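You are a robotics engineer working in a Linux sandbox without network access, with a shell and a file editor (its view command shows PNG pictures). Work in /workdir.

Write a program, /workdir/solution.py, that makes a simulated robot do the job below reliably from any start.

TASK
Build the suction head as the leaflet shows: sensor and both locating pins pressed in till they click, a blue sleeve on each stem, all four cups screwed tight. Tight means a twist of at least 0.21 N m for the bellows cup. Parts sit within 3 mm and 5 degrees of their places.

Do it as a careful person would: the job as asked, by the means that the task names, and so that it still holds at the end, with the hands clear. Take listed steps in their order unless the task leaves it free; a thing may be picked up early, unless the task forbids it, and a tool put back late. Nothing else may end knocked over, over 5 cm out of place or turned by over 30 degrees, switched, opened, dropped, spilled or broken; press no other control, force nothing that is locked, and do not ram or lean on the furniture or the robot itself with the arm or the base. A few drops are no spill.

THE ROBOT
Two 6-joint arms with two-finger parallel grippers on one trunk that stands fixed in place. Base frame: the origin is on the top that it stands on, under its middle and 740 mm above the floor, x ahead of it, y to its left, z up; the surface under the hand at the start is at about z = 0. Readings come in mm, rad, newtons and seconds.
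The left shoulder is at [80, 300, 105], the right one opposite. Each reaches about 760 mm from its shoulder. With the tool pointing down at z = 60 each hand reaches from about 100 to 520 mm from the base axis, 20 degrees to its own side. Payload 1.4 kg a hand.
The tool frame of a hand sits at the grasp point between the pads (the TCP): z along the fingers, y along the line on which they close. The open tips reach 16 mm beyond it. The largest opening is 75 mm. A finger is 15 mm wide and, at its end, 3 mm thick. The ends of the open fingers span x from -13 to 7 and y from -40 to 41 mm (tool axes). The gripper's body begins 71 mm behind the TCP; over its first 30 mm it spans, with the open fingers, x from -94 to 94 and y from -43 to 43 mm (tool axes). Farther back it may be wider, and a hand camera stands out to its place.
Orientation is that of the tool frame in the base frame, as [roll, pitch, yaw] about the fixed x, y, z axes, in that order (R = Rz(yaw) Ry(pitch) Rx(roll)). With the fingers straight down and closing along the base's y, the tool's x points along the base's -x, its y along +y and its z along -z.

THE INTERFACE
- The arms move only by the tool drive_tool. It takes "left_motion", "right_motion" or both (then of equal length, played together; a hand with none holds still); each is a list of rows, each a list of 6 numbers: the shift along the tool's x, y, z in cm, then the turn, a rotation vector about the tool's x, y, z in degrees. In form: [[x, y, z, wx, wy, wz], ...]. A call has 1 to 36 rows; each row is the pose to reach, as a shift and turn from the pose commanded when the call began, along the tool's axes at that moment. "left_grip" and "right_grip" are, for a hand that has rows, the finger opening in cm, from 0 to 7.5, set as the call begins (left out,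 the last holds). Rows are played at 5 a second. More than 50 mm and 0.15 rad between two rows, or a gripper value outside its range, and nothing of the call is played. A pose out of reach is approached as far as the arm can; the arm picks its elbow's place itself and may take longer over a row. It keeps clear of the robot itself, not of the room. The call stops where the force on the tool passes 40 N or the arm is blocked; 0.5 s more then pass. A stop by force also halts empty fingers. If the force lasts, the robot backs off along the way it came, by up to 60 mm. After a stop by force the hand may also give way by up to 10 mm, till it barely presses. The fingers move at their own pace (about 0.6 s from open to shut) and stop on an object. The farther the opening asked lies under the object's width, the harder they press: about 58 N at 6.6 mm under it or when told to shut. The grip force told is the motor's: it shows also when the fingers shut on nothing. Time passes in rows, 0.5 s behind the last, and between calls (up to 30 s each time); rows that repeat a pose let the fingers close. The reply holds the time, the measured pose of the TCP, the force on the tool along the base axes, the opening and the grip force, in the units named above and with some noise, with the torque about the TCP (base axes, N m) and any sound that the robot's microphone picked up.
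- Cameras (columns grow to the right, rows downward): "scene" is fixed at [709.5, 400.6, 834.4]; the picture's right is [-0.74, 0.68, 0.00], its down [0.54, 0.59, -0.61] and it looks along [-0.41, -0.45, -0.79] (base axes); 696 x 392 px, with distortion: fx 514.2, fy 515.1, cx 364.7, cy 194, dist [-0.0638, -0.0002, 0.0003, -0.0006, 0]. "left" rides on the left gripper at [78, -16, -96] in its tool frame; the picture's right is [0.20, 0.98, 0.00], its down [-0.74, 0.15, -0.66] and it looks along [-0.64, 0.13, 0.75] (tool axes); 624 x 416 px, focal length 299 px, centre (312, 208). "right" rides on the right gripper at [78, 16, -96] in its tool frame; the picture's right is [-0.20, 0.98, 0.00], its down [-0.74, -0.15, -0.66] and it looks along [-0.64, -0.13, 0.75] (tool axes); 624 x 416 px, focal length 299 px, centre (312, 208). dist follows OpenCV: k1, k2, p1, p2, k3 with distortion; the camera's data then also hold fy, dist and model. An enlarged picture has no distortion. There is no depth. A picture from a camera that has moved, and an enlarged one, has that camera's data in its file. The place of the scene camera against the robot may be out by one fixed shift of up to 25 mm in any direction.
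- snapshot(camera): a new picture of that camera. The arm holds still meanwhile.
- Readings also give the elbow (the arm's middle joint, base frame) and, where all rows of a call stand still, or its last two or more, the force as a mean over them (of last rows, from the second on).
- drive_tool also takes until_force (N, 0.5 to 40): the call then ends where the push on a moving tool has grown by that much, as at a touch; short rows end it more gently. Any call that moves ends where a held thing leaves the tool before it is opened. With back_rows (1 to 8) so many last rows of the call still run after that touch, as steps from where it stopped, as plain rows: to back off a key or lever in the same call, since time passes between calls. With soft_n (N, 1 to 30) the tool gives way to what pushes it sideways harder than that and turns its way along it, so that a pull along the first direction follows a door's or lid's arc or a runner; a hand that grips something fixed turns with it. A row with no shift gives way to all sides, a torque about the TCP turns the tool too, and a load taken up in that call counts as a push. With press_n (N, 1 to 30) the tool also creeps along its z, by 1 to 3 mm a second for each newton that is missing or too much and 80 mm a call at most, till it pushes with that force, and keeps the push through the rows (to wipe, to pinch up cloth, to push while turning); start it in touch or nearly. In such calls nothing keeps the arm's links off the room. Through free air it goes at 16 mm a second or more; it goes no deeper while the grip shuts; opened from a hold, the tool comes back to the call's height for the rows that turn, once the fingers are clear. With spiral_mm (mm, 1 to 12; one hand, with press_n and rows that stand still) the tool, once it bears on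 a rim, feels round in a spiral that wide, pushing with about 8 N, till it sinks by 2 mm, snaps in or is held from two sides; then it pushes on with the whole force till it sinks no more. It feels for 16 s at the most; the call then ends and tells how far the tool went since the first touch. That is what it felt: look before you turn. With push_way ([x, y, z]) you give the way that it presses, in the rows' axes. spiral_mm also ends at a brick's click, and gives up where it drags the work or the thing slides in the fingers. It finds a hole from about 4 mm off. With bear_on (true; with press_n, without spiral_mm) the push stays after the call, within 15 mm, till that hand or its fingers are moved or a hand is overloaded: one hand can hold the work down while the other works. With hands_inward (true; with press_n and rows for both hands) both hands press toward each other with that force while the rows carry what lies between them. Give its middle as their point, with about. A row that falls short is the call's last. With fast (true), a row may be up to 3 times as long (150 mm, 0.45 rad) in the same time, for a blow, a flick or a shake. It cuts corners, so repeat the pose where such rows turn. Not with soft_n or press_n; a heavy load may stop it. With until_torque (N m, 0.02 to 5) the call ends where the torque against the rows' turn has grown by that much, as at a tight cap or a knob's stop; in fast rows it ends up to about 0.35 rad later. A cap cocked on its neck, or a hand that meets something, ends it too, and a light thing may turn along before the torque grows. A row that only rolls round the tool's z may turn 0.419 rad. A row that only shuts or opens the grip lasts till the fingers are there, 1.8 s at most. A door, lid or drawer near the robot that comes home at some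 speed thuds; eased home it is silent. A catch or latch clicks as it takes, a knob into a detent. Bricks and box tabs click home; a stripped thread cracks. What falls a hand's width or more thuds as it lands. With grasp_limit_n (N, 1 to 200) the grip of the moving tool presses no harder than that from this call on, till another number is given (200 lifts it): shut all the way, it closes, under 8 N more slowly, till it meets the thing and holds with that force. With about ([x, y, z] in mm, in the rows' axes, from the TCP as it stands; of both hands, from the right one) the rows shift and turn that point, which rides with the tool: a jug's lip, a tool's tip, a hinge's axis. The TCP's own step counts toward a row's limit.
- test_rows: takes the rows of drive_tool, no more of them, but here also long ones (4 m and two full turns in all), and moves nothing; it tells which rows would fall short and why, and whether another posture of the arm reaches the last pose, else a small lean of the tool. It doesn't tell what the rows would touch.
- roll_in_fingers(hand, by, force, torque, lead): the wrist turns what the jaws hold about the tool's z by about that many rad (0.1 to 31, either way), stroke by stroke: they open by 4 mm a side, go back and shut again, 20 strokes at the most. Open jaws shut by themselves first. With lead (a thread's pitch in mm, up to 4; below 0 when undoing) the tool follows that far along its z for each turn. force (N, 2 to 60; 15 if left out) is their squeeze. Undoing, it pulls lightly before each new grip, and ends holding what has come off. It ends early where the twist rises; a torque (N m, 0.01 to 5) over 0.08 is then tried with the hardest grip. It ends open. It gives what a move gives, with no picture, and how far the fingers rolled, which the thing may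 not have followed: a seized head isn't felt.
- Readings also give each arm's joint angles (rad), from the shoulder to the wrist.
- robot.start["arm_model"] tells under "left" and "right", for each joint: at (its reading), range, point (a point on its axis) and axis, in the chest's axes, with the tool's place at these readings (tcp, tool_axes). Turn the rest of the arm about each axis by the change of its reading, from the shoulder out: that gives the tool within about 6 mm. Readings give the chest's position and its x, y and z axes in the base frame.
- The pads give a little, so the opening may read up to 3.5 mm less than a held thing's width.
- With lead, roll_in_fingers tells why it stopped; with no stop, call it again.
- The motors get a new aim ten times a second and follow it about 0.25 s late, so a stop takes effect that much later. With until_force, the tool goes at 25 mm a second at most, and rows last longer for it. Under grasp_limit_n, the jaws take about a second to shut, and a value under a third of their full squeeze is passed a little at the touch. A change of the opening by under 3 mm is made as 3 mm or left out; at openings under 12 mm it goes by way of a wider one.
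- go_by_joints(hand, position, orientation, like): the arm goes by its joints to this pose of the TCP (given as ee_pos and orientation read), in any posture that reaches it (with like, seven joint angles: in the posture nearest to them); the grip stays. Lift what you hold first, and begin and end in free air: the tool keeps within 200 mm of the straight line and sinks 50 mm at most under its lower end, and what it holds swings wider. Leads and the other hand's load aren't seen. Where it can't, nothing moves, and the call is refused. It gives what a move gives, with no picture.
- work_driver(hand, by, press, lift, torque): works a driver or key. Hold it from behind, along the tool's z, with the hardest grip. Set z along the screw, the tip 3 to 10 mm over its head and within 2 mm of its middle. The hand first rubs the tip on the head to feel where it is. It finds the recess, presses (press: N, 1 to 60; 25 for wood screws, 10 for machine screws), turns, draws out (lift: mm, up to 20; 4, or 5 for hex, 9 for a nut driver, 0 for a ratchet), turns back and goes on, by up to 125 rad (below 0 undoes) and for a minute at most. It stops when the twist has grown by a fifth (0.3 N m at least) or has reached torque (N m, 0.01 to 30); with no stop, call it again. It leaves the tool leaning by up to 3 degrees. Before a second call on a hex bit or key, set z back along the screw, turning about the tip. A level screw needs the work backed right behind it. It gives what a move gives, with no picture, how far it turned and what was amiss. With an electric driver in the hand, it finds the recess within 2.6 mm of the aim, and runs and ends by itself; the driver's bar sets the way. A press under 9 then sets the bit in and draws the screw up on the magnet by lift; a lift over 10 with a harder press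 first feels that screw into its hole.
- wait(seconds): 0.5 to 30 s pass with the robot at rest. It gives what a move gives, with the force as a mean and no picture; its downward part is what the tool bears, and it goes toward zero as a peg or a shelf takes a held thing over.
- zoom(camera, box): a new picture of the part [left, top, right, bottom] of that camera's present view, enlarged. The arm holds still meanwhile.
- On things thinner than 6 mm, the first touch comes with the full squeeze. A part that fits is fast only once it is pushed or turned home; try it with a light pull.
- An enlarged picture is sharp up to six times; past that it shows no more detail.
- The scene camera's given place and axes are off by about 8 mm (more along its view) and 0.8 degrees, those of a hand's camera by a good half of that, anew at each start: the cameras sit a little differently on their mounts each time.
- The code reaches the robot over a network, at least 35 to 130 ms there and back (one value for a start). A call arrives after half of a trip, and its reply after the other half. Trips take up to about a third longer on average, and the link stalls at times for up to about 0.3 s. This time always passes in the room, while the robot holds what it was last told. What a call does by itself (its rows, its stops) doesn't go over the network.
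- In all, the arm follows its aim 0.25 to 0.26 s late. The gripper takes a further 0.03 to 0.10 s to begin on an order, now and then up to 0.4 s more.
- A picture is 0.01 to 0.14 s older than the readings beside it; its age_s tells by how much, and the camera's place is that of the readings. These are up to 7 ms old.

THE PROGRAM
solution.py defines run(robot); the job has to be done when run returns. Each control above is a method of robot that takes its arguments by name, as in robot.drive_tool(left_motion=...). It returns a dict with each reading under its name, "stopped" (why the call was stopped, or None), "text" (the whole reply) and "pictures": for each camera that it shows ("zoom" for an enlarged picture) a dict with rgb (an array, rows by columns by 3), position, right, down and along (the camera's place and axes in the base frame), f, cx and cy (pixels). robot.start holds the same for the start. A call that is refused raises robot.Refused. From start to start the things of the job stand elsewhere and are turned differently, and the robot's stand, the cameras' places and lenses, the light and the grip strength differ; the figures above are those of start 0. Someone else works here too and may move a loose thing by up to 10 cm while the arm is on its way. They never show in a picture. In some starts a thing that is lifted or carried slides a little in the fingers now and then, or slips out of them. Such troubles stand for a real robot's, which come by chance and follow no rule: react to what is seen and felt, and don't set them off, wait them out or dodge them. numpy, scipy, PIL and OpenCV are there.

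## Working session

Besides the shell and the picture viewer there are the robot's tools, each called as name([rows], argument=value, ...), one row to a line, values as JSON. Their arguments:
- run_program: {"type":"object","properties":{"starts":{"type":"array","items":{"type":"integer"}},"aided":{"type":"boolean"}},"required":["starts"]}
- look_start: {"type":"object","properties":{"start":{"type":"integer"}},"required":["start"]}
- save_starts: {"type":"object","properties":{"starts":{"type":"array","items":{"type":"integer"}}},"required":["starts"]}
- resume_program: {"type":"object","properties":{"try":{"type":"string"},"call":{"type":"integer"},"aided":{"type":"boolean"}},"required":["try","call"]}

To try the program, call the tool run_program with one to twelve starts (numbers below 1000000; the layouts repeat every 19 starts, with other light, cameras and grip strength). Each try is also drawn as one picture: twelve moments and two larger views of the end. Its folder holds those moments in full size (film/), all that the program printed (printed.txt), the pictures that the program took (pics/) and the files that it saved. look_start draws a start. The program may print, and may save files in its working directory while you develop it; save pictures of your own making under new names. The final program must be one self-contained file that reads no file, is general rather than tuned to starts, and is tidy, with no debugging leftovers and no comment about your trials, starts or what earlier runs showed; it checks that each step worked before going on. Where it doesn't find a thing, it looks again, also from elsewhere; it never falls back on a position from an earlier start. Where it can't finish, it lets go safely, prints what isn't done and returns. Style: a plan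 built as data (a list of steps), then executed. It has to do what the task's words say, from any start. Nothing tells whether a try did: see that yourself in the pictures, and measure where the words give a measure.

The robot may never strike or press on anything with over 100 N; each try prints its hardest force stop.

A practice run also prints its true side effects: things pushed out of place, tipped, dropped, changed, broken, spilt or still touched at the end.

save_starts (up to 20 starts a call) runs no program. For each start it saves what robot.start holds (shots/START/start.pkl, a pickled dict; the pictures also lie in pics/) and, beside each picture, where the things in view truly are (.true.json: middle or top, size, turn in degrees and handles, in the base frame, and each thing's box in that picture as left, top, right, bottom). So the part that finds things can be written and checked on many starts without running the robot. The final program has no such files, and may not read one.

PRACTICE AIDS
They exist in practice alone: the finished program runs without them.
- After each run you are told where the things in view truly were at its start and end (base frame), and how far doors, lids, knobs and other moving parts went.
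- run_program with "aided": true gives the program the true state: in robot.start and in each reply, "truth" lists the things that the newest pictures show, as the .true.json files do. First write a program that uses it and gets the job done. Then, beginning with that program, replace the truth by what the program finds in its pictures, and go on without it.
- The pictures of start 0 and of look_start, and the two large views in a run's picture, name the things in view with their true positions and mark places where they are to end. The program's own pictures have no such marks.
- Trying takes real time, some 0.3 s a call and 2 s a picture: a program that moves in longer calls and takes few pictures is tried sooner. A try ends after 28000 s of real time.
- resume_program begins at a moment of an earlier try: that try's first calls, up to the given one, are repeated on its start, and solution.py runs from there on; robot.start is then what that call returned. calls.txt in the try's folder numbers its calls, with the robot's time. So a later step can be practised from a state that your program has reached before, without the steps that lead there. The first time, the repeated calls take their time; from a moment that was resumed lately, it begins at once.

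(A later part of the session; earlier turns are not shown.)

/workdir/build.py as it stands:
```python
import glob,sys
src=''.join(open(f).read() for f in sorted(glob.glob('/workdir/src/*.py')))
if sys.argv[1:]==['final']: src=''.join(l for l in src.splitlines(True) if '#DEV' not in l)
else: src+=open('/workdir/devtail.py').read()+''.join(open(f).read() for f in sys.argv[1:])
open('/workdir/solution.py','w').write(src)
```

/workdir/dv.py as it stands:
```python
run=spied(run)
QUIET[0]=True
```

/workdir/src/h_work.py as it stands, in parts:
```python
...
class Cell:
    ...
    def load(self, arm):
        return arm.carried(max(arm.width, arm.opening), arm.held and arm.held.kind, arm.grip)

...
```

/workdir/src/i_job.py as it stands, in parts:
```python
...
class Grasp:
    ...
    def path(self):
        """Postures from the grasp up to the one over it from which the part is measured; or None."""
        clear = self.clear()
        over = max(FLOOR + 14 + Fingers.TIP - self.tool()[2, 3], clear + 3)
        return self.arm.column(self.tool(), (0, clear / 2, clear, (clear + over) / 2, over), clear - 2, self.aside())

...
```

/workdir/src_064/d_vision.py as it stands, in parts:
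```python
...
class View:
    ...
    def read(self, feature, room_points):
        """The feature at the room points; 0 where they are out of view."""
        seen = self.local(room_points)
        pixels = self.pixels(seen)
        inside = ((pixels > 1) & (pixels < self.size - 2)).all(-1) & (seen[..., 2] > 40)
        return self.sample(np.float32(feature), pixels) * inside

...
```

run_program(starts=[492,493,494,495,496,497,498,499,500,501,502,503])

```text
start 492: the program ran to its end; ended at 1307 s after 670 calls; force stops 0; side effects: none; picture: runs/067_start492/film.png
truly, at the start (base frame, mm): spacer sleeve middle [404.0, 0.0, 11.0], turned -57.0 degrees; spacer sleeve middle [277.0, -118.0, 11.0], turned -121.0 degrees; spacer sleeve middle [229.0, -436.0, 11.0], turned -127.0 degrees; spacer sleeve middle [295.0, -363.0, 11.0], turned -62.0 degrees; bellows cup middle [166.0, -113.0, 19.0], turned -141.0 degrees; bellows cup middle [339.0, 28.0, 19.0], turned -163.0 degrees; bellows cup middle [293.0, -493.0, 19.0], turned 166.0 degrees; bellows cup middle [421.0, -391.0, 19.0], turned 173.0 degrees; locating pin middle [502.0, -442.0, 37.0], turned 173.0 degrees; locating pin middle [489.0, -551.0, 37.0], turned 173.0 degrees; part sensor middle [495.0, -496.0, 36.0], turned 173.0 degrees; pin holder middle [495.0, -496.0, 10.0], turned -97.0 degrees; leaflet middle [582.0, -66.0, 133.0], turned -92.0 degrees
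truly, at the end (base frame, mm): spacer sleeve middle [404.0, -307.0, 69.0], turned -43.0 degrees; spacer sleeve middle [332.0, -171.0, 69.0], turned -163.0 degrees; spacer sleeve middle [404.0, -172.0, 69.0], turned -45.0 degrees; spacer sleeve middle [331.0, -308.0, 69.0], turned 27.0 degrees; bellows cup middle [404.0, -172.0, 98.0], turned 136.0 degrees; bellows cup middle [404.0, -308.0, 98.0], turned -163.0 degrees; bellows cup middle [332.0, -172.0, 98.0], turned -45.0 degrees; bellows cup middle [332.0, -308.0, 98.0], turned -160.0 degrees; locating pin middle [326.0, -240.0, 75.0], turned -160.0 degrees; locating pin middle [410.0, -240.0, 75.0], turned -167.0 degrees; part sensor middle [368.0, -240.0, 74.0], turned -168.0 degrees; pin holder middle [495.0, -496.0, 10.0], turned -97.0 degrees
The suction head is built.

start 493: the program ran to its end; ended at 1279 s after 661 calls; force stops 0; side effects: none; picture: runs/067_start493/film.png
truly, at the start (base frame, mm): spacer sleeve middle [353.0, 398.0, 11.0], turned -63.0 degrees; spacer sleeve middle [147.0, 101.0, 11.0], turned -73.0 degrees; spacer sleeve middle [226.0, 30.0, 11.0], turned -84.0 degrees; bellows cup middle [231.0, 470.0, 19.0], turned 172.0 degrees; bellows cup middle [297.0, 490.0, 19.0], turned -166.0 degrees; bellows cup middle [143.0, 47.0, 19.0], turned -147.0 degrees; bellows cup middle [438.0, -49.0, 19.0], turned 169.0 degrees; locating pin middle [413.0, 131.0, 37.0], turned -163.0 degrees; locating pin middle [445.0, 26.0, 37.0], turned -163.0 degrees; part sensor middle [429.0, 79.0, 36.0], turned -163.0 degrees; leaflet middle [594.0, 286.0, 133.0], turned -89.0 degrees; pin holder middle [429.0, 79.0, 10.0], turned -73.0 degrees
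truly, at the end (base frame, mm): spacer sleeve middle [354.0, 142.0, 69.0], turned 169.0 degrees; spacer sleeve middle [282.0, 142.0, 69.0], turned -152.0 degrees; bellows cup middle [282.0, 142.0, 98.0], turned 114.0 degrees; bellows cup middle [354.0, 278.0, 98.0], turned -118.0 degrees; bellows cup middle [282.0, 278.0, 98.0], turned 14.0 degrees; bellows cup middle [354.0, 142.0, 98.0], turned -127.0 degrees; locating pin middle [276.0, 210.0, 75.0], turned 83.0 degrees; locating pin middle [360.0, 210.0, 75.0], turned -24.0 degrees; part sensor middle [318.0, 210.0, 74.0], turned 169.0 degrees; leaflet middle [594.0, 286.0, 133.0], turned -89.0 degrees; pin holder middle [429.0, 79.0, 10.0], turned -73.0 degrees
The suction head is built.

start 494: the program ran to its end; ended at 1461 s after 715 calls; force stops 0; side effects: none; picture: runs/067_start494/film.png
truly, at the start (base frame, mm): spacer sleeve middle [498.0, 76.0, 11.0], turned 171.0 degrees; spacer sleeve middle [538.0, -44.0, 11.0], turned -178.0 degrees; spacer sleeve middle [278.0, 68.0, 11.0], turned -176.0 degrees; spacer sleeve middle [211.0, 36.0, 11.0], turned -164.0 degrees; bellows cup middle [623.0, 10.0, 19.0], turned 122.0 degrees; bellows cup middle [616.0, -59.0, 19.0], turned 78.0 degrees; bellows cup middle [181.0, 94.0, 19.0], turned 69.0 degrees; bellows cup middle [87.0, 72.0, 19.0], turned 54.0 degrees; locating pin middle [260.0, -161.0, 37.0], turned 73.0 degrees; locating pin middle [154.0, -129.0, 37.0], turned 73.0 degrees; part sensor middle [207.0, -145.0, 36.0], turned 73.0 degrees; leaflet middle [436.0, -341.0, 133.0], turned -177.0 degrees; pin holder middle [207.0, -145.0, 10.0], turned 163.0 degrees
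truly, at the end (base frame, mm): spacer sleeve middle [292.0, -104.0, 69.0], turned -173.0 degrees; spacer sleeve middle [292.0, -32.0, 69.0], turned 62.0 degrees; spacer sleeve middle [428.0, -32.0, 69.0], turned 43.0 degrees; spacer sleeve middle [428.0, -104.0, 69.0], turned -124.0 degrees; bellows cup middle [292.0, -104.0, 98.0], turned -160.0 degrees; bellows cup middle [292.0, -32.0, 98.0], turned 137.0 degrees; bellows cup middle [428.0, -32.0, 98.0], turned 70.0 degrees; bellows cup middle [428.0, -104.0, 98.0], turned 39.0 degrees; locating pin middle [360.0, -110.0, 75.0], turned 55.0 degrees; locating pin middle [360.0, -26.0, 75.0], turned 146.0 degrees; part sensor middle [360.0, -68.0, 74.0], turned 102.0 degrees; pin holder middle [207.0, -145.0, 10.0], turned 163.0 degrees; leaflet middle [436.0, -341.0, 133.0], turned -177.0 degrees
Trying again to slide sleeve 2 on: the sleeve is not as it was.
The suction head is built.

start 495: the program ran to its end; ended at 1213 s after 635 calls; force stops 0; side effects: none; picture: runs/067_start495/film.png
truly, at the start (base frame, mm): spacer sleeve middle [245.0, -185.0, 11.0], turned -81.0 degrees; spacer sleeve middle [172.0, -136.0, 11.0], turned -111.0 degrees; spacer sleeve middle [320.0, -530.0, 11.0], turned -102.0 degrees; spacer sleeve middle [255.0, -426.0, 11.0], turned -53.0 degrees; bellows cup middle [366.0, -139.0, 19.0], turned 153.0 degrees; bellows cup middle [379.0, 14.0, 19.0], turned 179.0 degrees; bellows cup middle [177.0, -436.0, 19.0], turned -159.0 degrees; bellows cup middle [211.0, -547.0, 19.0], turned 164.0 degrees; locating pin middle [418.0, -363.0, 37.0], turned 162.0 degrees; locating pin middle [384.0, -468.0, 37.0], turned 162.0 degrees; part sensor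 middle [401.0, -416.0, 36.0], turned 162.0 degrees; pin holder middle [401.0, -416.0, 10.0], turned -108.0 degrees
truly, at the end (base frame, mm): spacer sleeve middle [354.0, -357.0, 69.0], turned 168.0 degrees; spacer sleeve middle [282.0, -221.0, 69.0], turned -118.0 degrees; spacer sleeve middle [354.0, -222.0, 69.0], turned -49.0 degrees; spacer sleeve middle [282.0, -358.0, 69.0], turned 4.0 degrees; bellows cup middle [282.0, -222.0, 98.0], turned -121.0 degrees; bellows cup middle [354.0, -358.0, 98.0], turned -143.0 degrees; bellows cup middle [282.0, -358.0, 98.0], turned -120.0 degrees; bellows cup middle [354.0, -222.0, 98.0], turned -53.0 degrees; locating pin middle [360.0, -290.0, 75.0], turned -134.0 degrees; locating pin middle [276.0, -290.0, 75.0], turned -51.0 degrees; part sensor middle [318.0, -290.0, 74.0], turned -162.0 degrees; pin holder middle [401.0, -416.0, 10.0], turned -108.0 degrees
The suction head is built.

start 496: the program ran to its end; ended at 1357 s after 707 calls; force stops 0; side effects: none; picture: runs/067_start496/film.png
truly, at the start (base frame, mm): spacer sleeve middle [222.0, -119.0, 11.0], turned -46.0 degrees; spacer sleeve middle [286.0, -8.0, 11.0], turned -46.0 degrees; spacer sleeve middle [368.0, -359.0, 11.0], turned -51.0 degrees; spacer sleeve middle [434.0, -344.0, 11.0], turned -47.0 degrees; bellows cup middle [65.0, -66.0, 19.0], turned -127.0 degrees; bellows cup middle [200.0, 16.0, 19.0], turned -150.0 degrees; bellows cup middle [415.0, -467.0, 19.0], turned -100.0 degrees; bellows cup middle [570.0, -404.0, 19.0], turned -159.0 degrees; locating pin middle [490.0, -239.0, 37.0], turned -133.0 degrees; locating pin middle [570.0, -313.0, 37.0], turned -133.0 degrees; part sensor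 middle [530.0, -276.0, 36.0], turned -133.0 degrees; leaflet middle [490.0, 12.0, 133.0], turned -49.0 degrees
truly, at the end (base frame, mm): spacer sleeve middle [382.0, -265.0, 69.0], turned -168.0 degrees; spacer sleeve middle [433.0, -214.0, 69.0], turned 85.0 degrees; spacer sleeve middle [336.0, -119.0, 69.0], turned -16.0 degrees; spacer sleeve middle [285.0, -169.0, 69.0], turned 1.0 degrees; bellows cup middle [382.0, -266.0, 98.0], turned 164.0 degrees; bellows cup middle [337.0, -119.0, 98.0], turned -30.0 degrees; bellows cup middle [286.0, -170.0, 98.0], turned 50.0 degrees; bellows cup middle [433.0, -215.0, 98.0], turned -99.0 degrees; locating pin middle [330.0, -222.0, 75.0], turned 154.0 degrees; locating pin middle [389.0, -163.0, 75.0], turned -152.0 degrees; part sensor middle [359.0, -192.0, 74.0], turned -4.0 degrees; leaflet middle [490.0, 12.0, 133.0], turned -49.0 degrees; pin holder middle [530.0, -276.0, 10.0], turned -43.0 degrees
The suction head is built.

start 497: the program ran to its end; ended at 1361 s after 706 calls; force stops 0; side effects: none; picture: runs/067_start497/film.png
truly, at the start (base frame, mm): spacer sleeve middle [232.0, 283.0, 11.0], turned -150.0 degrees; spacer sleeve middle [436.0, 216.0, 11.0], turned -102.0 degrees; spacer sleeve middle [79.0, -10.0, 11.0], turned -109.0 degrees; spacer sleeve middle [188.0, 51.0, 11.0], turned -109.0 degrees; bellows cup middle [309.0, 311.0, 19.0], turned 148.0 degrees; bellows cup middle [454.0, 311.0, 19.0], turned 109.0 degrees; bellows cup middle [60.0, -147.0, 19.0], turned 116.0 degrees; bellows cup middle [93.0, -92.0, 19.0], turned 131.0 degrees; locating pin middle [298.0, -79.0, 37.0], turned 125.0 degrees; locating pin middle [208.0, -142.0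, 37.0], turned 125.0 degrees; part sensor middle [253.0, -111.0, 36.0], turned 125.0 degrees; pin holder middle [253.0, -111.0, 10.0], turned -145.0 degrees; leaflet middle [578.0, 48.0, 133.0], turned -123.0 degrees
truly, at the end (base frame, mm): spacer sleeve middle [229.0, 42.0, 69.0], turned 72.0 degrees; spacer sleeve middle [279.0, -8.0, 69.0], turned -102.0 degrees; bellows cup middle [376.0, 88.0, 98.0], turned -158.0 degrees; bellows cup middle [325.0, 139.0, 98.0], turned 171.0 degrees; bellows cup middle [280.0, -8.0, 98.0], turned -134.0 degrees; bellows cup middle [229.0, 42.0, 98.0], turned 83.0 degrees; locating pin middle [273.0, 95.0, 75.0], turned 171.0 degrees; locating pin middle [332.0, 35.0, 75.0], turned 70.0 degrees; part sensor middle [303.0, 65.0, 74.0], turned 47.0 degrees; pin holder middle [253.0, -110.0, 10.0], turned -145.0 degrees
The locating pin has slid by 3 mm in the fingers.
Trying again to slide sleeve 3 on: the way to the sleeve's place is not free.
The suction head is built.

start 498: the program ran to its end; ended at 1415 s after 692 calls; force stops 0; side effects: none; picture: runs/067_start498/film.png
truly, at the start (base frame, mm): spacer sleeve middle [307.0, 236.0, 11.0], turned -95.0 degrees; spacer sleeve middle [338.0, 291.0, 11.0], turned -123.0 degrees; spacer sleeve middle [105.0, -21.0, 11.0], turned -86.0 degrees; spacer sleeve middle [235.0, 20.0, 11.0], turned -50.0 degrees; bellows cup middle [251.0, 243.0, 19.0], turned 142.0 degrees; bellows cup middle [426.0, 267.0, 19.0], turned -165.0 degrees; bellows cup middle [294.0, -210.0, 19.0], turned -169.0 degrees; bellows cup middle [212.0, -161.0, 19.0], turned -148.0 degrees; locating pin middle [430.0, -124.0, 37.0], turned 150.0 degrees; locating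 pin middle [374.0, -219.0, 37.0], turned 150.0 degrees; part sensor middle [402.0, -171.0, 36.0], turned 150.0 degrees; pin holder middle [402.0, -171.0, 10.0], turned -120.0 degrees; leaflet middle [566.0, 223.0, 133.0], turned -90.0 degrees
truly, at the end (base frame, mm): spacer sleeve middle [354.0, 42.0, 69.0], turned 50.0 degrees; spacer sleeve middle [354.0, 178.0, 69.0], turned 175.0 degrees; bellows cup middle [354.0, 178.0, 98.0], turned 146.0 degrees; bellows cup middle [282.0, 42.0, 98.0], turned 91.0 degrees; bellows cup middle [354.0, 42.0, 98.0], turned -114.0 degrees; bellows cup middle [282.0, 178.0, 98.0], turned -120.0 degrees; locating pin middle [360.0, 110.0, 75.0], turned -157.0 degrees; locating pin middle [276.0, 110.0, 75.0], turned 169.0 degrees; part sensor middle [318.0, 110.0, 74.0], turned 170.0 degrees; pin holder middle [402.0, -171.0, 10.0], turned -120.0 degrees; leaflet middle [566.0, 223.0, 133.0], turned -90.0 degrees
The suction head is built.

start 499: the program ran to its end; ended at 1282 s after 640 calls; force stops 0; side effects: none; picture: runs/067_start499/film.png
truly, at the start (base frame, mm): spacer sleeve middle [115.0, -125.0, 11.0], turned -23.0 degrees; spacer sleeve middle [371.0, -52.0, 11.0], turned -48.0 degrees; spacer sleeve middle [320.0, -431.0, 11.0], turned -51.0 degrees; spacer sleeve middle [441.0, -274.0, 11.0], turned -60.0 degrees; bellows cup middle [52.0, -77.0, 19.0], turned -101.0 degrees; bellows cup middle [311.0, 4.0, 19.0], turned -140.0 degrees; bellows cup middle [381.0, -412.0, 19.0], turned -113.0 degrees; bellows cup middle [474.0, -448.0, 19.0], turned -168.0 degrees; locating pin middle [553.0, -276.0, 37.0], turned -149.0 degrees; locating pin middle [609.0, -371.0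, 37.0], turned -149.0 degrees; part sensor middle [581.0, -324.0, 36.0], turned -149.0 degrees; leaflet middle [548.0, -19.0, 133.0], turned -44.0 degrees
truly, at the end (base frame, mm): spacer sleeve middle [285.0, -170.0, 69.0], turned -54.0 degrees; spacer sleeve middle [381.0, -266.0, 69.0], turned -15.0 degrees; spacer sleeve middle [336.0, -119.0, 69.0], turned 59.0 degrees; spacer sleeve middle [433.0, -215.0, 69.0], turned -66.0 degrees; bellows cup middle [382.0, -266.0, 98.0], turned -85.0 degrees; bellows cup middle [433.0, -215.0, 98.0], turned -52.0 degrees; bellows cup middle [286.0, -170.0, 98.0], turned 30.0 degrees; bellows cup middle [337.0, -119.0, 98.0], turned -79.0 degrees; locating pin middle [330.0, -222.0, 75.0], turned -133.0 degrees; locating pin middle [389.0, -163.0, 75.0], turned 174.0 degrees; part sensor middle [359.0, -192.0, 74.0], turned -87.0 degrees; leaflet middle [548.0, -19.0, 133.0], turned -44.0 degrees; pin holder middle [581.0, -324.0, 10.0], turned -59.0 degrees
The suction head is built.

start 500: the program ran to its end; ended at 1425 s after 684 calls; force stops 1, the hardest at 40 N; side effects: none; picture: runs/067_start500/film.png
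truly, at the start (base frame, mm): spacer sleeve middle [273.0, -99.0, 11.0], turned -34.0 degrees; spacer sleeve middle [360.0, -63.0, 11.0], turned -21.0 degrees; spacer sleeve middle [377.0, -381.0, 11.0], turned -45.0 degrees; spacer sleeve middle [445.0, -405.0, 11.0], turned -19.0 degrees; bellows cup middle [231.0, 4.0, 19.0], turned -97.0 degrees; bellows cup middle [463.0, -456.0, 19.0], turned -140.0 degrees; bellows cup middle [525.0, -422.0, 19.0], turned -144.0 degrees; locating pin middle [520.0, -202.0, 37.0], turned -134.0 degrees; locating pin middle [599.0, -279.0, 37.0], turned -134.0 degrees; part sensor middle [559.0, -241.0, 36.0], turned -134.0 degrees; pin holder middle [559.0, -241.0, 10.0], turned -44.0 degrees; leaflet middle [503.0, 33.0, 133.0], turned -47.0 degrees
truly, at the end (base frame, mm): spacer sleeve middle [433.0, -214.0, 69.0], turned 134.0 degrees; spacer sleeve middle [381.0, -266.0, 69.0], turned -107.0 degrees; spacer sleeve middle [286.0, -169.0, 69.0], turned 18.0 degrees; spacer sleeve middle [336.0, -119.0, 69.0], turned -83.0 degrees; bellows cup middle [286.0, -170.0, 98.0], turned -9.0 degrees; bellows cup middle [382.0, -266.0, 98.0], turned -136.0 degrees; bellows cup middle [337.0, -119.0, 98.0], turned 73.0 degrees; bellows cup middle [433.0, -215.0, 98.0], turned -68.0 degrees; locating pin middle [330.0, -222.0, 75.0], turned 3.0 degrees; locating pin middle [389.0, -163.0, 75.0], turned -127.0 degrees; part sensor middle [359.0, -192.0, 74.0], turned -93.0 degrees; leaflet middle [503.0, 33.0, 133.0], turned -47.0 degrees
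Trying again to slide sleeve 2 on: the right arm stopped: stopped in row 3 (right hand): the force on the tool passed its limit at 40 N (the readings are from after the stop); the commanded pose is now the measured one.
Trying again to screw cup 4 tight: the cup is no longer under the fingers.
The suction head is built.

start 501: the program ran to its end; ended at 1399 s after 744 calls; force stops 0; side effects: none; picture: runs/067_start501/film.png
truly, at the start (base frame, mm): spacer sleeve middle [201.0, -129.0, 11.0], turned -42.0 degrees; spacer sleeve middle [139.0, -178.0, 11.0], turned -29.0 degrees; spacer sleeve middle [314.0, -334.0, 11.0], turned -45.0 degrees; spacer sleeve middle [456.0, -367.0, 11.0], turned -17.0 degrees; bellows cup middle [211.0, 18.0, 19.0], turned -136.0 degrees; bellows cup middle [91.0, -41.0, 19.0], turned -154.0 degrees; bellows cup middle [367.0, -420.0, 19.0], turned -138.0 degrees; bellows cup middle [517.0, -451.0, 19.0], turned -105.0 degrees; locating pin middle [485.0, -225.0, 37.0], turned -139.0 degrees; locating pin middle [557.0, -308.0, 37.0], turned -139.0 degrees; part sensor middle [521.0, -266.0, 36.0], turned -139.0 degrees; leaflet middle [502.0, 9.0, 133.0], turned -36.0 degrees
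truly, at the end (base frame, mm): spacer sleeve middle [337.0, -118.0, 69.0], turned -90.0 degrees; spacer sleeve middle [382.0, -265.0, 69.0], turned -56.0 degrees; spacer sleeve middle [432.0, -215.0, 69.0], turned -10.0 degrees; spacer sleeve middle [285.0, -169.0, 69.0], turned 33.0 degrees; bellows cup middle [337.0, -119.0, 98.0], turned -101.0 degrees; bellows cup middle [433.0, -215.0, 98.0], turned 126.0 degrees; bellows cup middle [286.0, -170.0, 98.0], turned 12.0 degrees; bellows cup middle [382.0, -266.0, 98.0], turned 25.0 degrees; locating pin middle [330.0, -222.0, 75.0], turned 136.0 degrees; locating pin middle [389.0, -163.0, 75.0], turned -104.0 degrees; part sensor middle [359.0, -192.0, 74.0], turned 1.0 degrees; leaflet middle [502.0, 9.0, 133.0], turned -36.0 degrees; pin holder middle [521.0, -267.0, 10.0], turned -49.0 degrees
The suction head is built.

start 502: the program ran to its end; ended at 1253 s after 640 calls; force stops 0; side effects: none; picture: runs/067_start502/film.png
truly, at the start (base frame, mm): spacer sleeve middle [251.0, -24.0, 11.0], turned -82.0 degrees; spacer sleeve middle [319.0, -12.0, 11.0], turned -61.0 degrees; spacer sleeve middle [376.0, -442.0, 11.0], turned -26.0 degrees; spacer sleeve middle [398.0, -361.0, 11.0], turned -8.0 degrees; bellows cup middle [127.0, -66.0, 19.0], turned -119.0 degrees; bellows cup middle [158.0, -196.0, 19.0], turned -109.0 degrees; bellows cup middle [425.0, -483.0, 19.0], turned -104.0 degrees; bellows cup middle [570.0, -387.0, 19.0], turned -152.0 degrees; locating pin middle [487.0, -178.0, 37.0], turned -151.0 degrees; locating pin middle [540.0, -274.0, 37.0], turned -151.0 degrees; part sensor middle [513.0, -226.0, 36.0], turned -151.0 degrees; leaflet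 middle [560.0, 0.0, 133.0], turned -46.0 degrees
truly, at the end (base frame, mm): spacer sleeve middle [336.0, -119.0, 69.0], turned -125.0 degrees; spacer sleeve middle [381.0, -266.0, 69.0], turned -155.0 degrees; spacer sleeve middle [432.0, -215.0, 69.0], turned -169.0 degrees; spacer sleeve middle [285.0, -170.0, 69.0], turned 43.0 degrees; bellows cup middle [286.0, -170.0, 98.0], turned -68.0 degrees; bellows cup middle [382.0, -266.0, 98.0], turned -101.0 degrees; bellows cup middle [337.0, -119.0, 98.0], turned 54.0 degrees; bellows cup middle [433.0, -215.0, 98.0], turned -81.0 degrees; locating pin middle [329.0, -222.0, 75.0], turned 24.0 degrees; locating pin middle [389.0, -163.0, 75.0], turned -7.0 degrees; part sensor middle [359.0, -192.0, 74.0], turned 115.0 degrees; pin holder middle [512.0, -226.0, 10.0], turned -61.0 degrees; leaflet middle [560.0, 0.0, 133.0], turned -46.0 degrees
The suction head is built.

start 503: the program ran to its end; ended at 1287 s after 674 calls; force stops 0; side effects: none; picture: runs/067_start503/film.png
truly, at the start (base frame, mm): spacer sleeve middle [226.0, -154.0, 11.0], turned -63.0 degrees; spacer sleeve middle [322.0, -45.0, 11.0], turned -62.0 degrees; spacer sleeve middle [443.0, -289.0, 11.0], turned -78.0 degrees; spacer sleeve middle [417.0, -380.0, 11.0], turned -83.0 degrees; bellows cup middle [247.0, -29.0, 19.0], turned -117.0 degrees; bellows cup middle [128.0, 9.0, 19.0], turned -170.0 degrees; bellows cup middle [456.0, -435.0, 19.0], turned -163.0 degrees; bellows cup middle [553.0, -417.0, 19.0], turned -129.0 degrees; locating pin middle [509.0, -256.0, 37.0], turned -140.0 degrees; locating pin middle [580.0, -340.0, 37.0], turned -140.0 degrees; part sensor middle [544.0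, -298.0, 36.0], turned -140.0 degrees; leaflet middle [586.0, -51.0, 133.0], turned -41.0 degrees
truly, at the end (base frame, mm): spacer sleeve middle [381.0, -265.0, 69.0], turned 148.0 degrees; spacer sleeve middle [336.0, -118.0, 69.0], turned -137.0 degrees; spacer sleeve middle [433.0, -215.0, 69.0], turned -68.0 degrees; spacer sleeve middle [285.0, -169.0, 69.0], turned -54.0 degrees; bellows cup middle [337.0, -119.0, 98.0], turned -43.0 degrees; bellows cup middle [286.0, -170.0, 98.0], turned -120.0 degrees; bellows cup middle [382.0, -266.0, 98.0], turned -105.0 degrees; bellows cup middle [433.0, -215.0, 98.0], turned -57.0 degrees; locating pin middle [330.0, -222.0, 75.0], turned -149.0 degrees; locating pin middle [389.0, -163.0, 75.0], turned -101.0 degrees; part sensor middle [359.0, -192.0, 74.0], turned -161.0 degrees; leaflet middle [586.0, -51.0, 133.0], turned -41.0 degrees; pin holder middle [544.0, -298.0, 10.0], turned -50.0 degrees
The suction head is built.
```

```bash
cd /workdir; ls runs/067_start500; cat calls.py; cat q33.py; grep -n -i "stopped" runs/067_start500/calls.txt | grep -v torque | cut -c1-300 | head; sed -n 1,3p runs/067_start500/calls.txt | cut -c1-300
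```

```text
calls.txt
film
film.png
pics
printed.txt
solution.py
import sys,pickle
exec(open('/workdir/dev.py').read())
st,rec=pickle.load(open(f'/workdir/runs/{sys.argv[1]}/rec.pkl','rb'))
for i in range(int(sys.argv[2]),int(sys.argv[3])+1):
    n,k,o=rec[i-1]
    if n=='drive_tool':
        h='left' if 'left_motion' in k else 'right';q=posture_of(h,tp(o,h))
        print(i,len(k[h+'_motion']),k.get(h+'_grip',''),np.array(k[h+'_motion'][-1]).round(1),'->',np.array(o[h+'_ee_pos']),q,np.array(o[h+'_contact_force']),o[h+'_width'],(o['stopped'] or '')[:70],o['text'].partition('heard')[2][:30].split('\n')[0])
import sys,glob,cv2,numpy as np,os
run=sys.argv[1];ims=[]
for n in sys.argv[2:]:
    f=glob.glob(f'runs/{run}/pics/{int(n):03d}_*.png')
    if not f: continue
    f=f[0]
    im=cv2.imread(f);s=min(320/im.shape[1],240/im.shape[0]);im=cv2.resize(im,None,fx=s,fy=s,interpolation=cv2.INTER_AREA)
    c=np.zeros((240,320,3),np.uint8);c[:im.shape[0],:im.shape[1]]=im;cv2.putText(c,n,(4,18),0,0.6,(0,255,255),2);ims.append(c)
while len(ims)%5: ims.append(ims[0]*0)
cv2.imwrite('v/a.png',np.vstack([np.hstack(ims[i:i+5]) for i in range(0,len(ims),5)]))
1 0.1 s snapshot
2 3.2 s drive_tool
3 7.5 s drive_tool
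```

View /workdir/runs/067_start498/film.png

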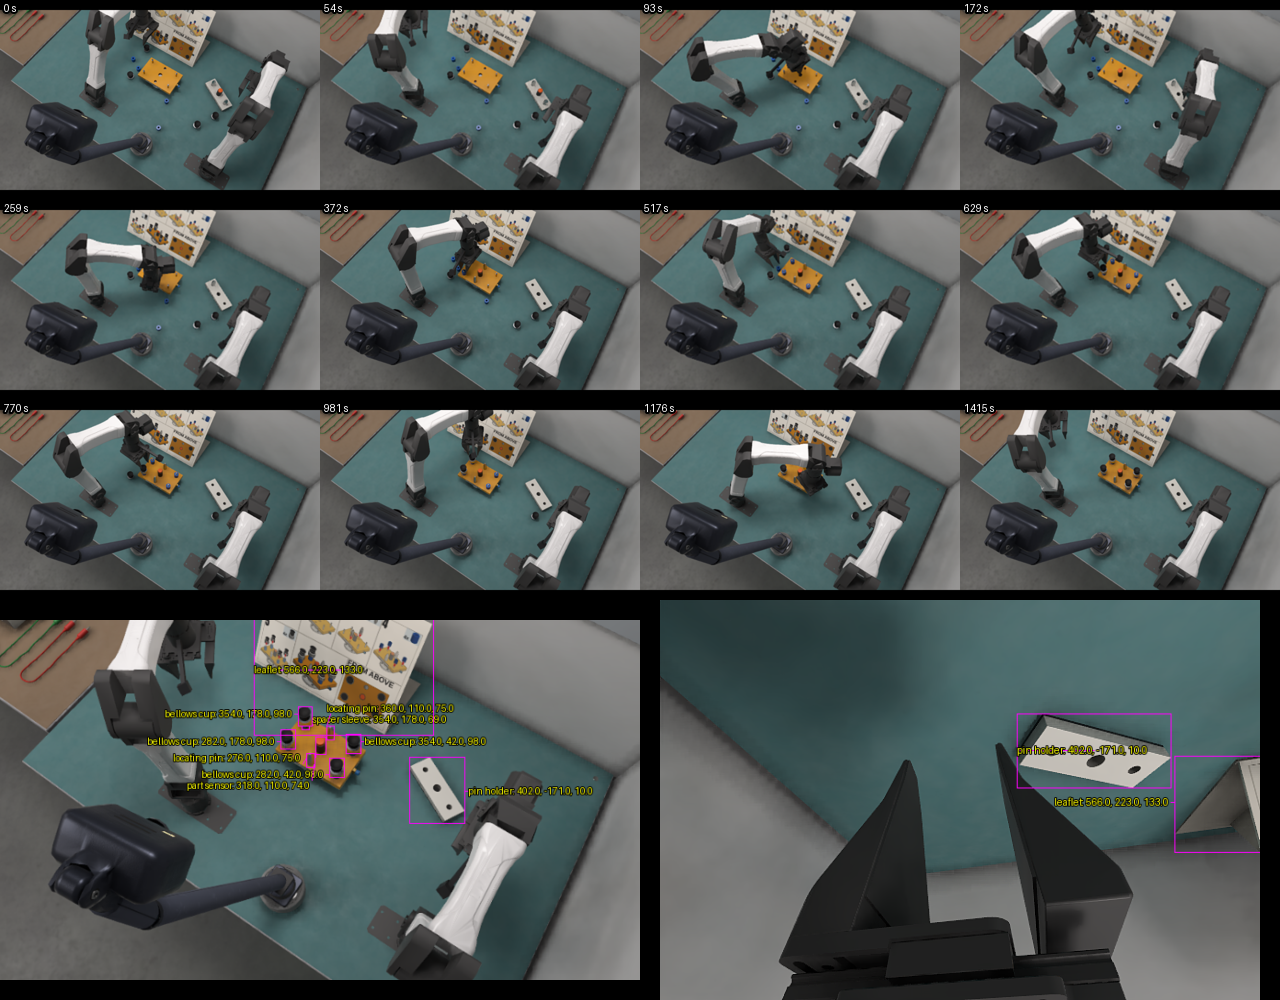

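```bash
cd /workdir && python - <<'E'
import glob,json,os,numpy as np
fs=sorted(glob.glob('runs/067_start500/pics/*.json'),key=lambda f:int(os.path.basename(f).split('_')[0]))
calls=open('runs/067_start500/calls.txt').read().splitlines()
print(len(fs));print(open(fs[5]).read()[:400])
for f in fs[55:125]:
    d=json.load(open(f));print(os.path.basename(f)[:-5],np.round(d['position']).astype(int).tolist(),end='; ')
E
```

```text
229
{"position": [150.9, -155.9, 187.2], "right": [0.3692, 0.9284, 0.0433], "down": [0.418, -0.2074, 0.8845], "along": [0.83, -0.3085, -0.4646], "f": 299.0, "cx": 312.0, "cy": 208.0, "age_s": 0.03}
091_zoom [-308, 132, 729]; 094_right [93, -253, 229]; 096_right [66, -210, 247]; 097_zoom [66, -210, 247]; 098_scene [-308, 132, 729]; 102_right [595, -198, 200]; 103_zoom [595, -198, 200]; 109_right [597, -198, 185]; 110_zoom [597, -198, 185]; 117_right [359, -139, 243]; 118_zoom [359, -139, 243]; 122_right [357, -142, 216]; 123_zoom [357, -142, 216]; 126_right [358, -143, 216]; 127_zoom [358, -143, 216]; 130_right [355, -140, 218]; 131_zoom [355, -140, 218]; 135_right [358, -141, 218]; 136_zoom [358, -141, 218]; 147_scene [-308, 132, 729]; 150_right [543, -251, 206]; 151_zoom [543, -251, 206]; 157_right [543, -250, 200]; 158_zoom [543, -250, 200]; 167_right [352, -175, 238]; 168_zoom [352, -175, 238]; 171_right [356, -176, 207]; 172_zoom [356, -176, 207]; 185_scene [-308, 132, 729]; 187_right [487, -320, 121]; 188_zoom [487, -320, 121]; 193_right [485, -323, 112]; 194_zoom [485, -323, 112]; 201_right [282, -227, 164]; 202_zoom [282, -227, 164]; 206_right [285, -227, 140]; 207_zoom [285, -227, 140]; 210_right [284, -227, 138]; 211_zoom [284, -227, 138]; 222_scene [-308, 132, 729]; 224_right [309, -348, 192]; 225_zoom [309, -348, 192]; 230_right [309, -349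, 143]; 231_zoom [309, -349, 143]; 237_right [224, -220, 240]; 238_zoom [224, -220, 240]; 241_right [225, -220, 214]; 242_zoom [225, -220, 214]; 245_right [226, -221, 211]; 246_zoom [226, -221, 211]; 249_right [225, -220, 211]; 250_zoom [225, -220, 211]; 254_right [225, -218, 212]; 255_zoom [225, -218, 212]; 262_right [225, -219, 203]; 263_zoom [225, -219, 203]; 264_scene [-308, 132, 729]; 266_right [441, -483, 191]; 267_zoom [441, -483, 191]; 272_right [440, -482, 135]; 273_zoom [440, -482, 135]; 277_right [442, -483, 138]; 278_zoom [442, -483, 138]; 283_right [267, -151, 232]; 284_zoom [267, -151, 232]; 287_right [266, -151, 208]; 288_zoom [266, -151, 208]; 299_right [268, -151, 216]; 300_zoom [268, -151, 216]; 301_right [268, -151, 216]; 
```

```bash
cd /workdir && sed -n 280,303p runs/067_start500/calls.txt | tr '\n' ';'; python q33.py 067_start500 272 273 277 278 283 284 287 288 299 300
```

```text
280 470.3 s drive_tool;281 470.4 s snapshot;282 470.5 s zoom;283 473.1 s drive_tool;284 474.6 s drive_tool;285 477.8 s drive_tool;286 478.9 s drive_tool;287 484.1 s drive_tool;288 484.2 s snapshot;289 484.3 s zoom;290 487.6 s drive_tool;291 488.8 s drive_tool;292 488.9 s snapshot;293 489.1 s zoom;294 491.6 s drive_tool;295 493.0 s drive_tool;296 493.1 s snapshot;297 493.2 s zoom;298 495.7 s drive_tool;299 496.9 s drive_tool;300 497.1 s snapshot;301 497.2 s zoom;302 499.5 s drive_tool;303 500.7 s drive_tool;
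```

View /workdir/v/a.png

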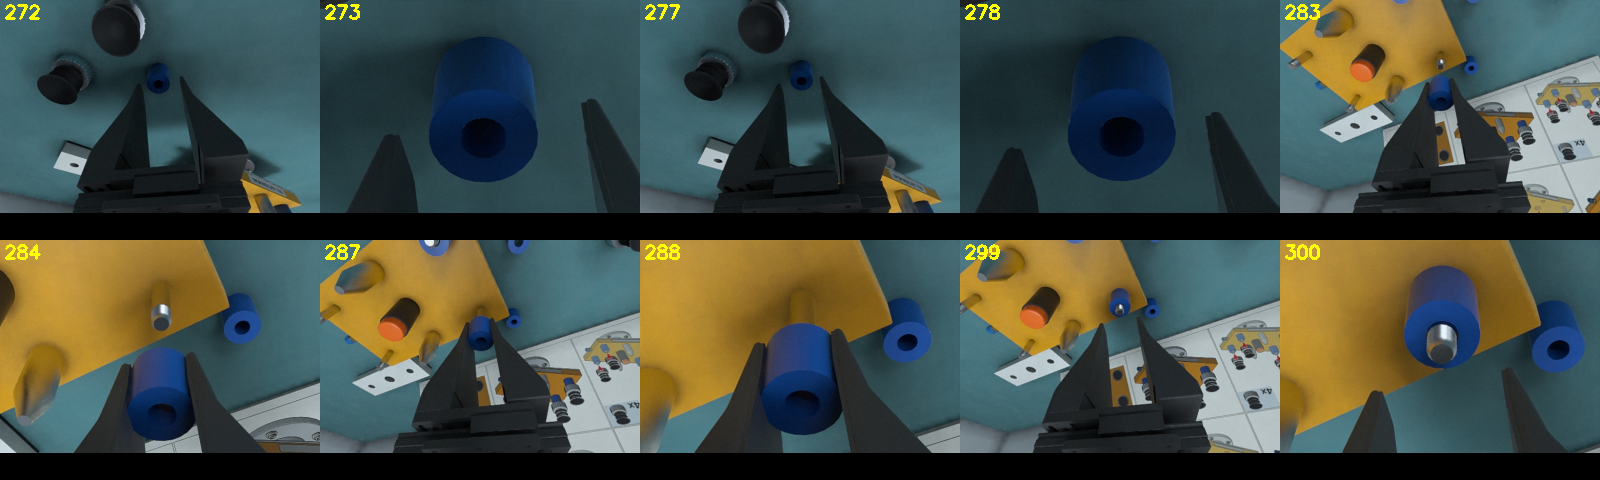

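```bash
cd /workdir && echo 'del PLAN[6:]' > dv11.py && python build.py dv11.py dv.py
```

```text
(no output)
```

run_program(starts=[500])

```text
start 500: the program ran to its end; ended at 474 s after 285 calls; force stops 0; side effects: none; picture: runs/068_start500/film.png
truly, at the start (base frame, mm): spacer sleeve middle [273.0, -99.0, 11.0], turned -34.0 degrees; spacer sleeve middle [360.0, -63.0, 11.0], turned -21.0 degrees; spacer sleeve middle [377.0, -381.0, 11.0], turned -45.0 degrees; spacer sleeve middle [445.0, -405.0, 11.0], turned -19.0 degrees; bellows cup middle [231.0, 4.0, 19.0], turned -97.0 degrees; bellows cup middle [463.0, -456.0, 19.0], turned -140.0 degrees; bellows cup middle [525.0, -422.0, 19.0], turned -144.0 degrees; locating pin middle [520.0, -202.0, 37.0], turned -134.0 degrees; locating pin middle [599.0, -279.0, 37.0], turned -134.0 degrees; part sensor middle [559.0, -241.0, 36.0], turned -134.0 degrees; pin holder middle [559.0, -241.0, 10.0], turned -44.0 degrees; leaflet middle [503.0, 33.0, 133.0], turned -47.0 degrees
truly, at the end (base frame, mm): spacer sleeve middle [273.0, -99.0, 11.0], turned -34.0 degrees; spacer sleeve middle [360.0, -63.0, 11.0], turned -21.0 degrees; spacer sleeve middle [285.0, -169.0, 69.0], turned -1.0 degrees; spacer sleeve middle [336.0, -118.0, 69.0], turned -44.0 degrees; bellows cup middle [231.0, 4.0, 19.0], turned -97.0 degrees; bellows cup middle [463.0, -456.0, 19.0], turned -140.0 degrees; bellows cup middle [525.0, -422.0, 19.0], turned -144.0 degrees; locating pin middle [330.0, -222.0, 75.0], turned 4.0 degrees; locating pin middle [389.0, -163.0, 75.0], turned -128.0 degrees; part sensor middle [359.0, -192.0, 74.0], turned -93.0 degrees; leaflet middle [503.0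, 33.0, 133.0], turned -47.0 degrees
! slid [0.75 0.15 1.78] [ 0.39 -0.66] 0.67 0.69 #47
! slid [-0.07 -0.1  -3.14] [0.22 0.05] 0.83 0.83 #109
The sleeve has slid by 3 mm in the fingers.
The suction head is built.
cpu 89 calls 285
```

```bash
cd /workdir && sed -n 306,365p runs/067_start500/calls.txt | sed 's/drive_tool/D/;s/ s / /' | tr '\n' ';'; echo; grep -n -A22 "^sleeve right" runs/068_start500/log.txt | cut -c1-170 | tail -52
```

```text
306 503.4 D;307 504.7 D;308 504.8 snapshot;309 504.9 zoom;310 507.7 D;311 510.9 D;312 512.1 D;313 513.1 D;314 514.6 D;315 516.0 D;316 516.2 snapshot;317 516.3 zoom;318 516.9 snapshot;319 540.4 D;320 540.5 snapshot;321 540.6 zoom;322 541.3 test_rows;323 544.5 D;324 546.0 D;325 547.3 D;326 547.4 snapshot;327 547.5 zoom;328 549.3 D;329 550.8 D;330 550.9 snapshot;331 551.1 zoom;332 554.8 D;333 556.4 D;334 559.6 D;335 561.3 D;336 567.2 D;337 569.5 D;338 569.6 snapshot;339 569.7 zoom;340 572.7 D;341 574.1 D;342 574.2 snapshot;343 574.4 zoom;344 577.1 D;345 580.4 D;346 581.4 D;347 582.5 D;348 583.9 D;349 585.5 D;350 585.7 snapshot;351 585.8 zoom;352 586.4 snapshot;353 594.8 D;354 594.9 snapshot;355 595.1 zoom;356 595.8 test_rows;357 598.0 D;358 599.5 D;359 600.7 D;360 600.8 snapshot;361 601.0 zoom;362 602.8 D;363 604.0 D;364 604.1 snapshot;365 604.3 zoom;
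```

```bash
cd /workdir && python - <<'E'
import glob,json,os,numpy as np
fs=sorted(glob.glob('runs/067_start500/pics/*.json'),key=lambda f:int(os.path.basename(f).split('_')[0]))
calls=[l.split() for l in open('runs/067_start500/calls.txt').read().splitlines()]
pc=[c for c in calls if c[3] in('snapshot','zoom')]
print(len(fs),len(pc),[os.path.basename(f) for f in fs[:5]],pc[:3])
for f,c in list(zip(fs[3:],pc))[88:130]: print(os.path.basename(f)[:-5],c[0],c[3][0],end='; ')
E
tail -40 runs/068_start500/log.txt | cut -c1-200
```

```text
229 226 ['000_left.json', '000_scene.json', '000_right.json', '001_scene.json', '007_right.json'] [['1', '0.1', 's', 'snapshot'], ['5', '13.6', 's', 'snapshot'], ['7', '18.9', 's', 'snapshot']]
207_zoom 178 z; 210_right 181 s; 211_zoom 182 z; 222_scene 192 s; 224_right 194 s; 225_zoom 195 z; 230_right 200 s; 231_zoom 201 z; 237_right 206 s; 238_zoom 207 z; 241_right 210 s; 242_zoom 211 z; 245_right 214 s; 246_zoom 215 z; 249_right 218 s; 250_zoom 219 z; 254_right 222 s; 255_zoom 223 z; 262_right 230 s; 263_zoom 231 z; 264_scene 232 s; 266_right 234 s; 267_zoom 235 z; 272_right 240 s; 273_zoom 241 z; 277_right 244 s; 278_zoom 245 z; 283_right 250 s; 284_zoom 251 z; 287_right 254 s; 288_zoom 255 z; 299_right 265 s; 300_zoom 266 z; 301_right 267 s; 302_zoom 268 z; 303_scene 269 s; 305_right 271 s; 306_zoom 272 z; 311_right 277 s; 312_zoom 278 z; 315_right 281 s; 316_zoom 282 z; [231]   grip [ 0.23 -0.13 -0.3 ] [0.21 0.27] 0.88 125 | [ 0.25 -0.14 -0.34] [0.33 0.3 ] 0.89 #94
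[231]   plate [-0.6   0.56 -0.04] [-0.14  0.23  0.15] 0.80 608 #95
[231]   foot [0.07 0.65 4.66] [-0.37 -0.12]
[235]   grip [ 0.22 -0.11 -0.3 ] [0.26 0.29] 0.87 124 | [ 0.24 -0.11 -0.33] [0.41 0.3 ] 0.90 #96
[235]   plate [-0.7   0.48  0.26] [-0.    0.13  0.07] 0.83 604 #97
[235]   foot [ 0.24 -1.49  4.17] [0.12 0.07]
[239]   grip [ 0.2  -0.11 -0.26] [0.28 0.29] 0.89 127 | [ 0.22 -0.11 -0.29] [0.41 0.27] 0.89 #98
[239]   plate [-0.38  0.68 -0.28] [-0.11  0.17  0.03] 0.80 596 #99
[239]   foot [ 0.05 -0.88  4.41] [-0.08 -0.48]
[243]   grip [ 0.2  -0.11 -0.28] [0.28 0.31] 0.87 124 | [ 0.24 -0.11 -0.33] [0.44 0.33] 0.87 #100
[243]   plate [-0.49  0.68  0.13] [-0.11  0.16  0.14] 0.79 587 #101
[243]   foot [-0.04 -0.69  3.36] [-0.07 -0.29]
[244]   lowered 5.00 1.00 [-0.89  0.01 -7.72] [0.06 0.05] [ 0.  -0.8  0.2] 
[245]   lowered 27 0.00 [-1.17  0.47 -9.38] [-0.35 -0.74] [ 2.   1.  14.7] 
[246]   lowered 30 1 [ -0.51   0.48 -30.94] [-0.27  0.12] [1.8 1.2 3.4] 
[251]   plate [ 0.21 -0.19 -0.02] [-0.28  0.07 -0.07] 0.71 544 #102
[251]   on seat 0.00 [-0.55  0.19 -0.4 ] 0.97 139 #103
[251] checked sleeve -0.40
[252] leaflet 0.93 [500.94  33.79] -46.33 571 #104
[252] sleeve right [ 448. -405.    0.] lean 0 tip 0 slant 0 heading 93 cost 2.10
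[255]   part sleeve [ 448.26 -405.1     0.  ] 0.00 [-3.   -1.3   0.52 -0.  ] 0.96 214 #105
[261]   part sleeve [ 445.27 -406.4     0.52] 0.00 [-0.12 -0.17  0.63 -0.  ] 0.83 182 #106
[261]   poised [-2.15  1.5  -3.83]
[265]   part sleeve [ 445.15 -406.57    0.63] 0.00 [ 0.22  0.13  0.8  -0.  ] 0.86 189 #107
[265]   poised [-1.22  0.9   0.38]
[266]   down [-0.5  -0.33  0.58] [-0.5 -0.1  0.4]
[267]   closed 18.70 [-0.1 -0.4  0.2]
[271]   grip [-0.32 -0.04 -2.7 ] [ 0.12 -0.05] 0.83 119 | [-0.07 -0.1  -3.14] [0.22 0.05] 0.83 #108
[271] ! slid [-0.07 -0.1  -3.14] [0.22 0.05] 0.83 0.83 #109
[271]   plate [0.13 1.05 0.08] [ 0.18 -0.14  0.16] 0.85 459 #110
[271]   foot [ 1.87  0.04 25.36] [ 0.09 -0.84]
[275]   grip [-0.12 -0.02  0.15] [-0.05  0.13] 0.88 127 | [-0.12 -0.02  0.16] [-0.08  0.12] 0.88 #111
[275]   plate [-0.01  0.91  0.08] [ 0.17 -0.17  0.17] 0.82 341 #112
[275]   foot [0.48 0.14 0.2 ] [-0.18  0.05]
[276]   lowered 5.00 1.00 [-0.95 -0.06 -4.3 ] [0.08 0.05] [-0.1 -0.9  0.1] 
[277]   lowered 27 0.00 [ -0.94   0.03 -22.48] [-0.41 -0.2 ] [ 0.4 -0.3  0.7] 
[278]   lowered 30 1 [ -0.97   0.38 -29.92] [-0.61 -0.05] [2.  0.  2.2] 
[283]   plate [0.55 0.3  0.36] [ 0.06 -0.12 -0.11] 0.70 345 #113
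[283]   on seat 0.08 [-0.45  0.04  0.12] 0.88 132 #114
[283] checked sleeve 0.20
```

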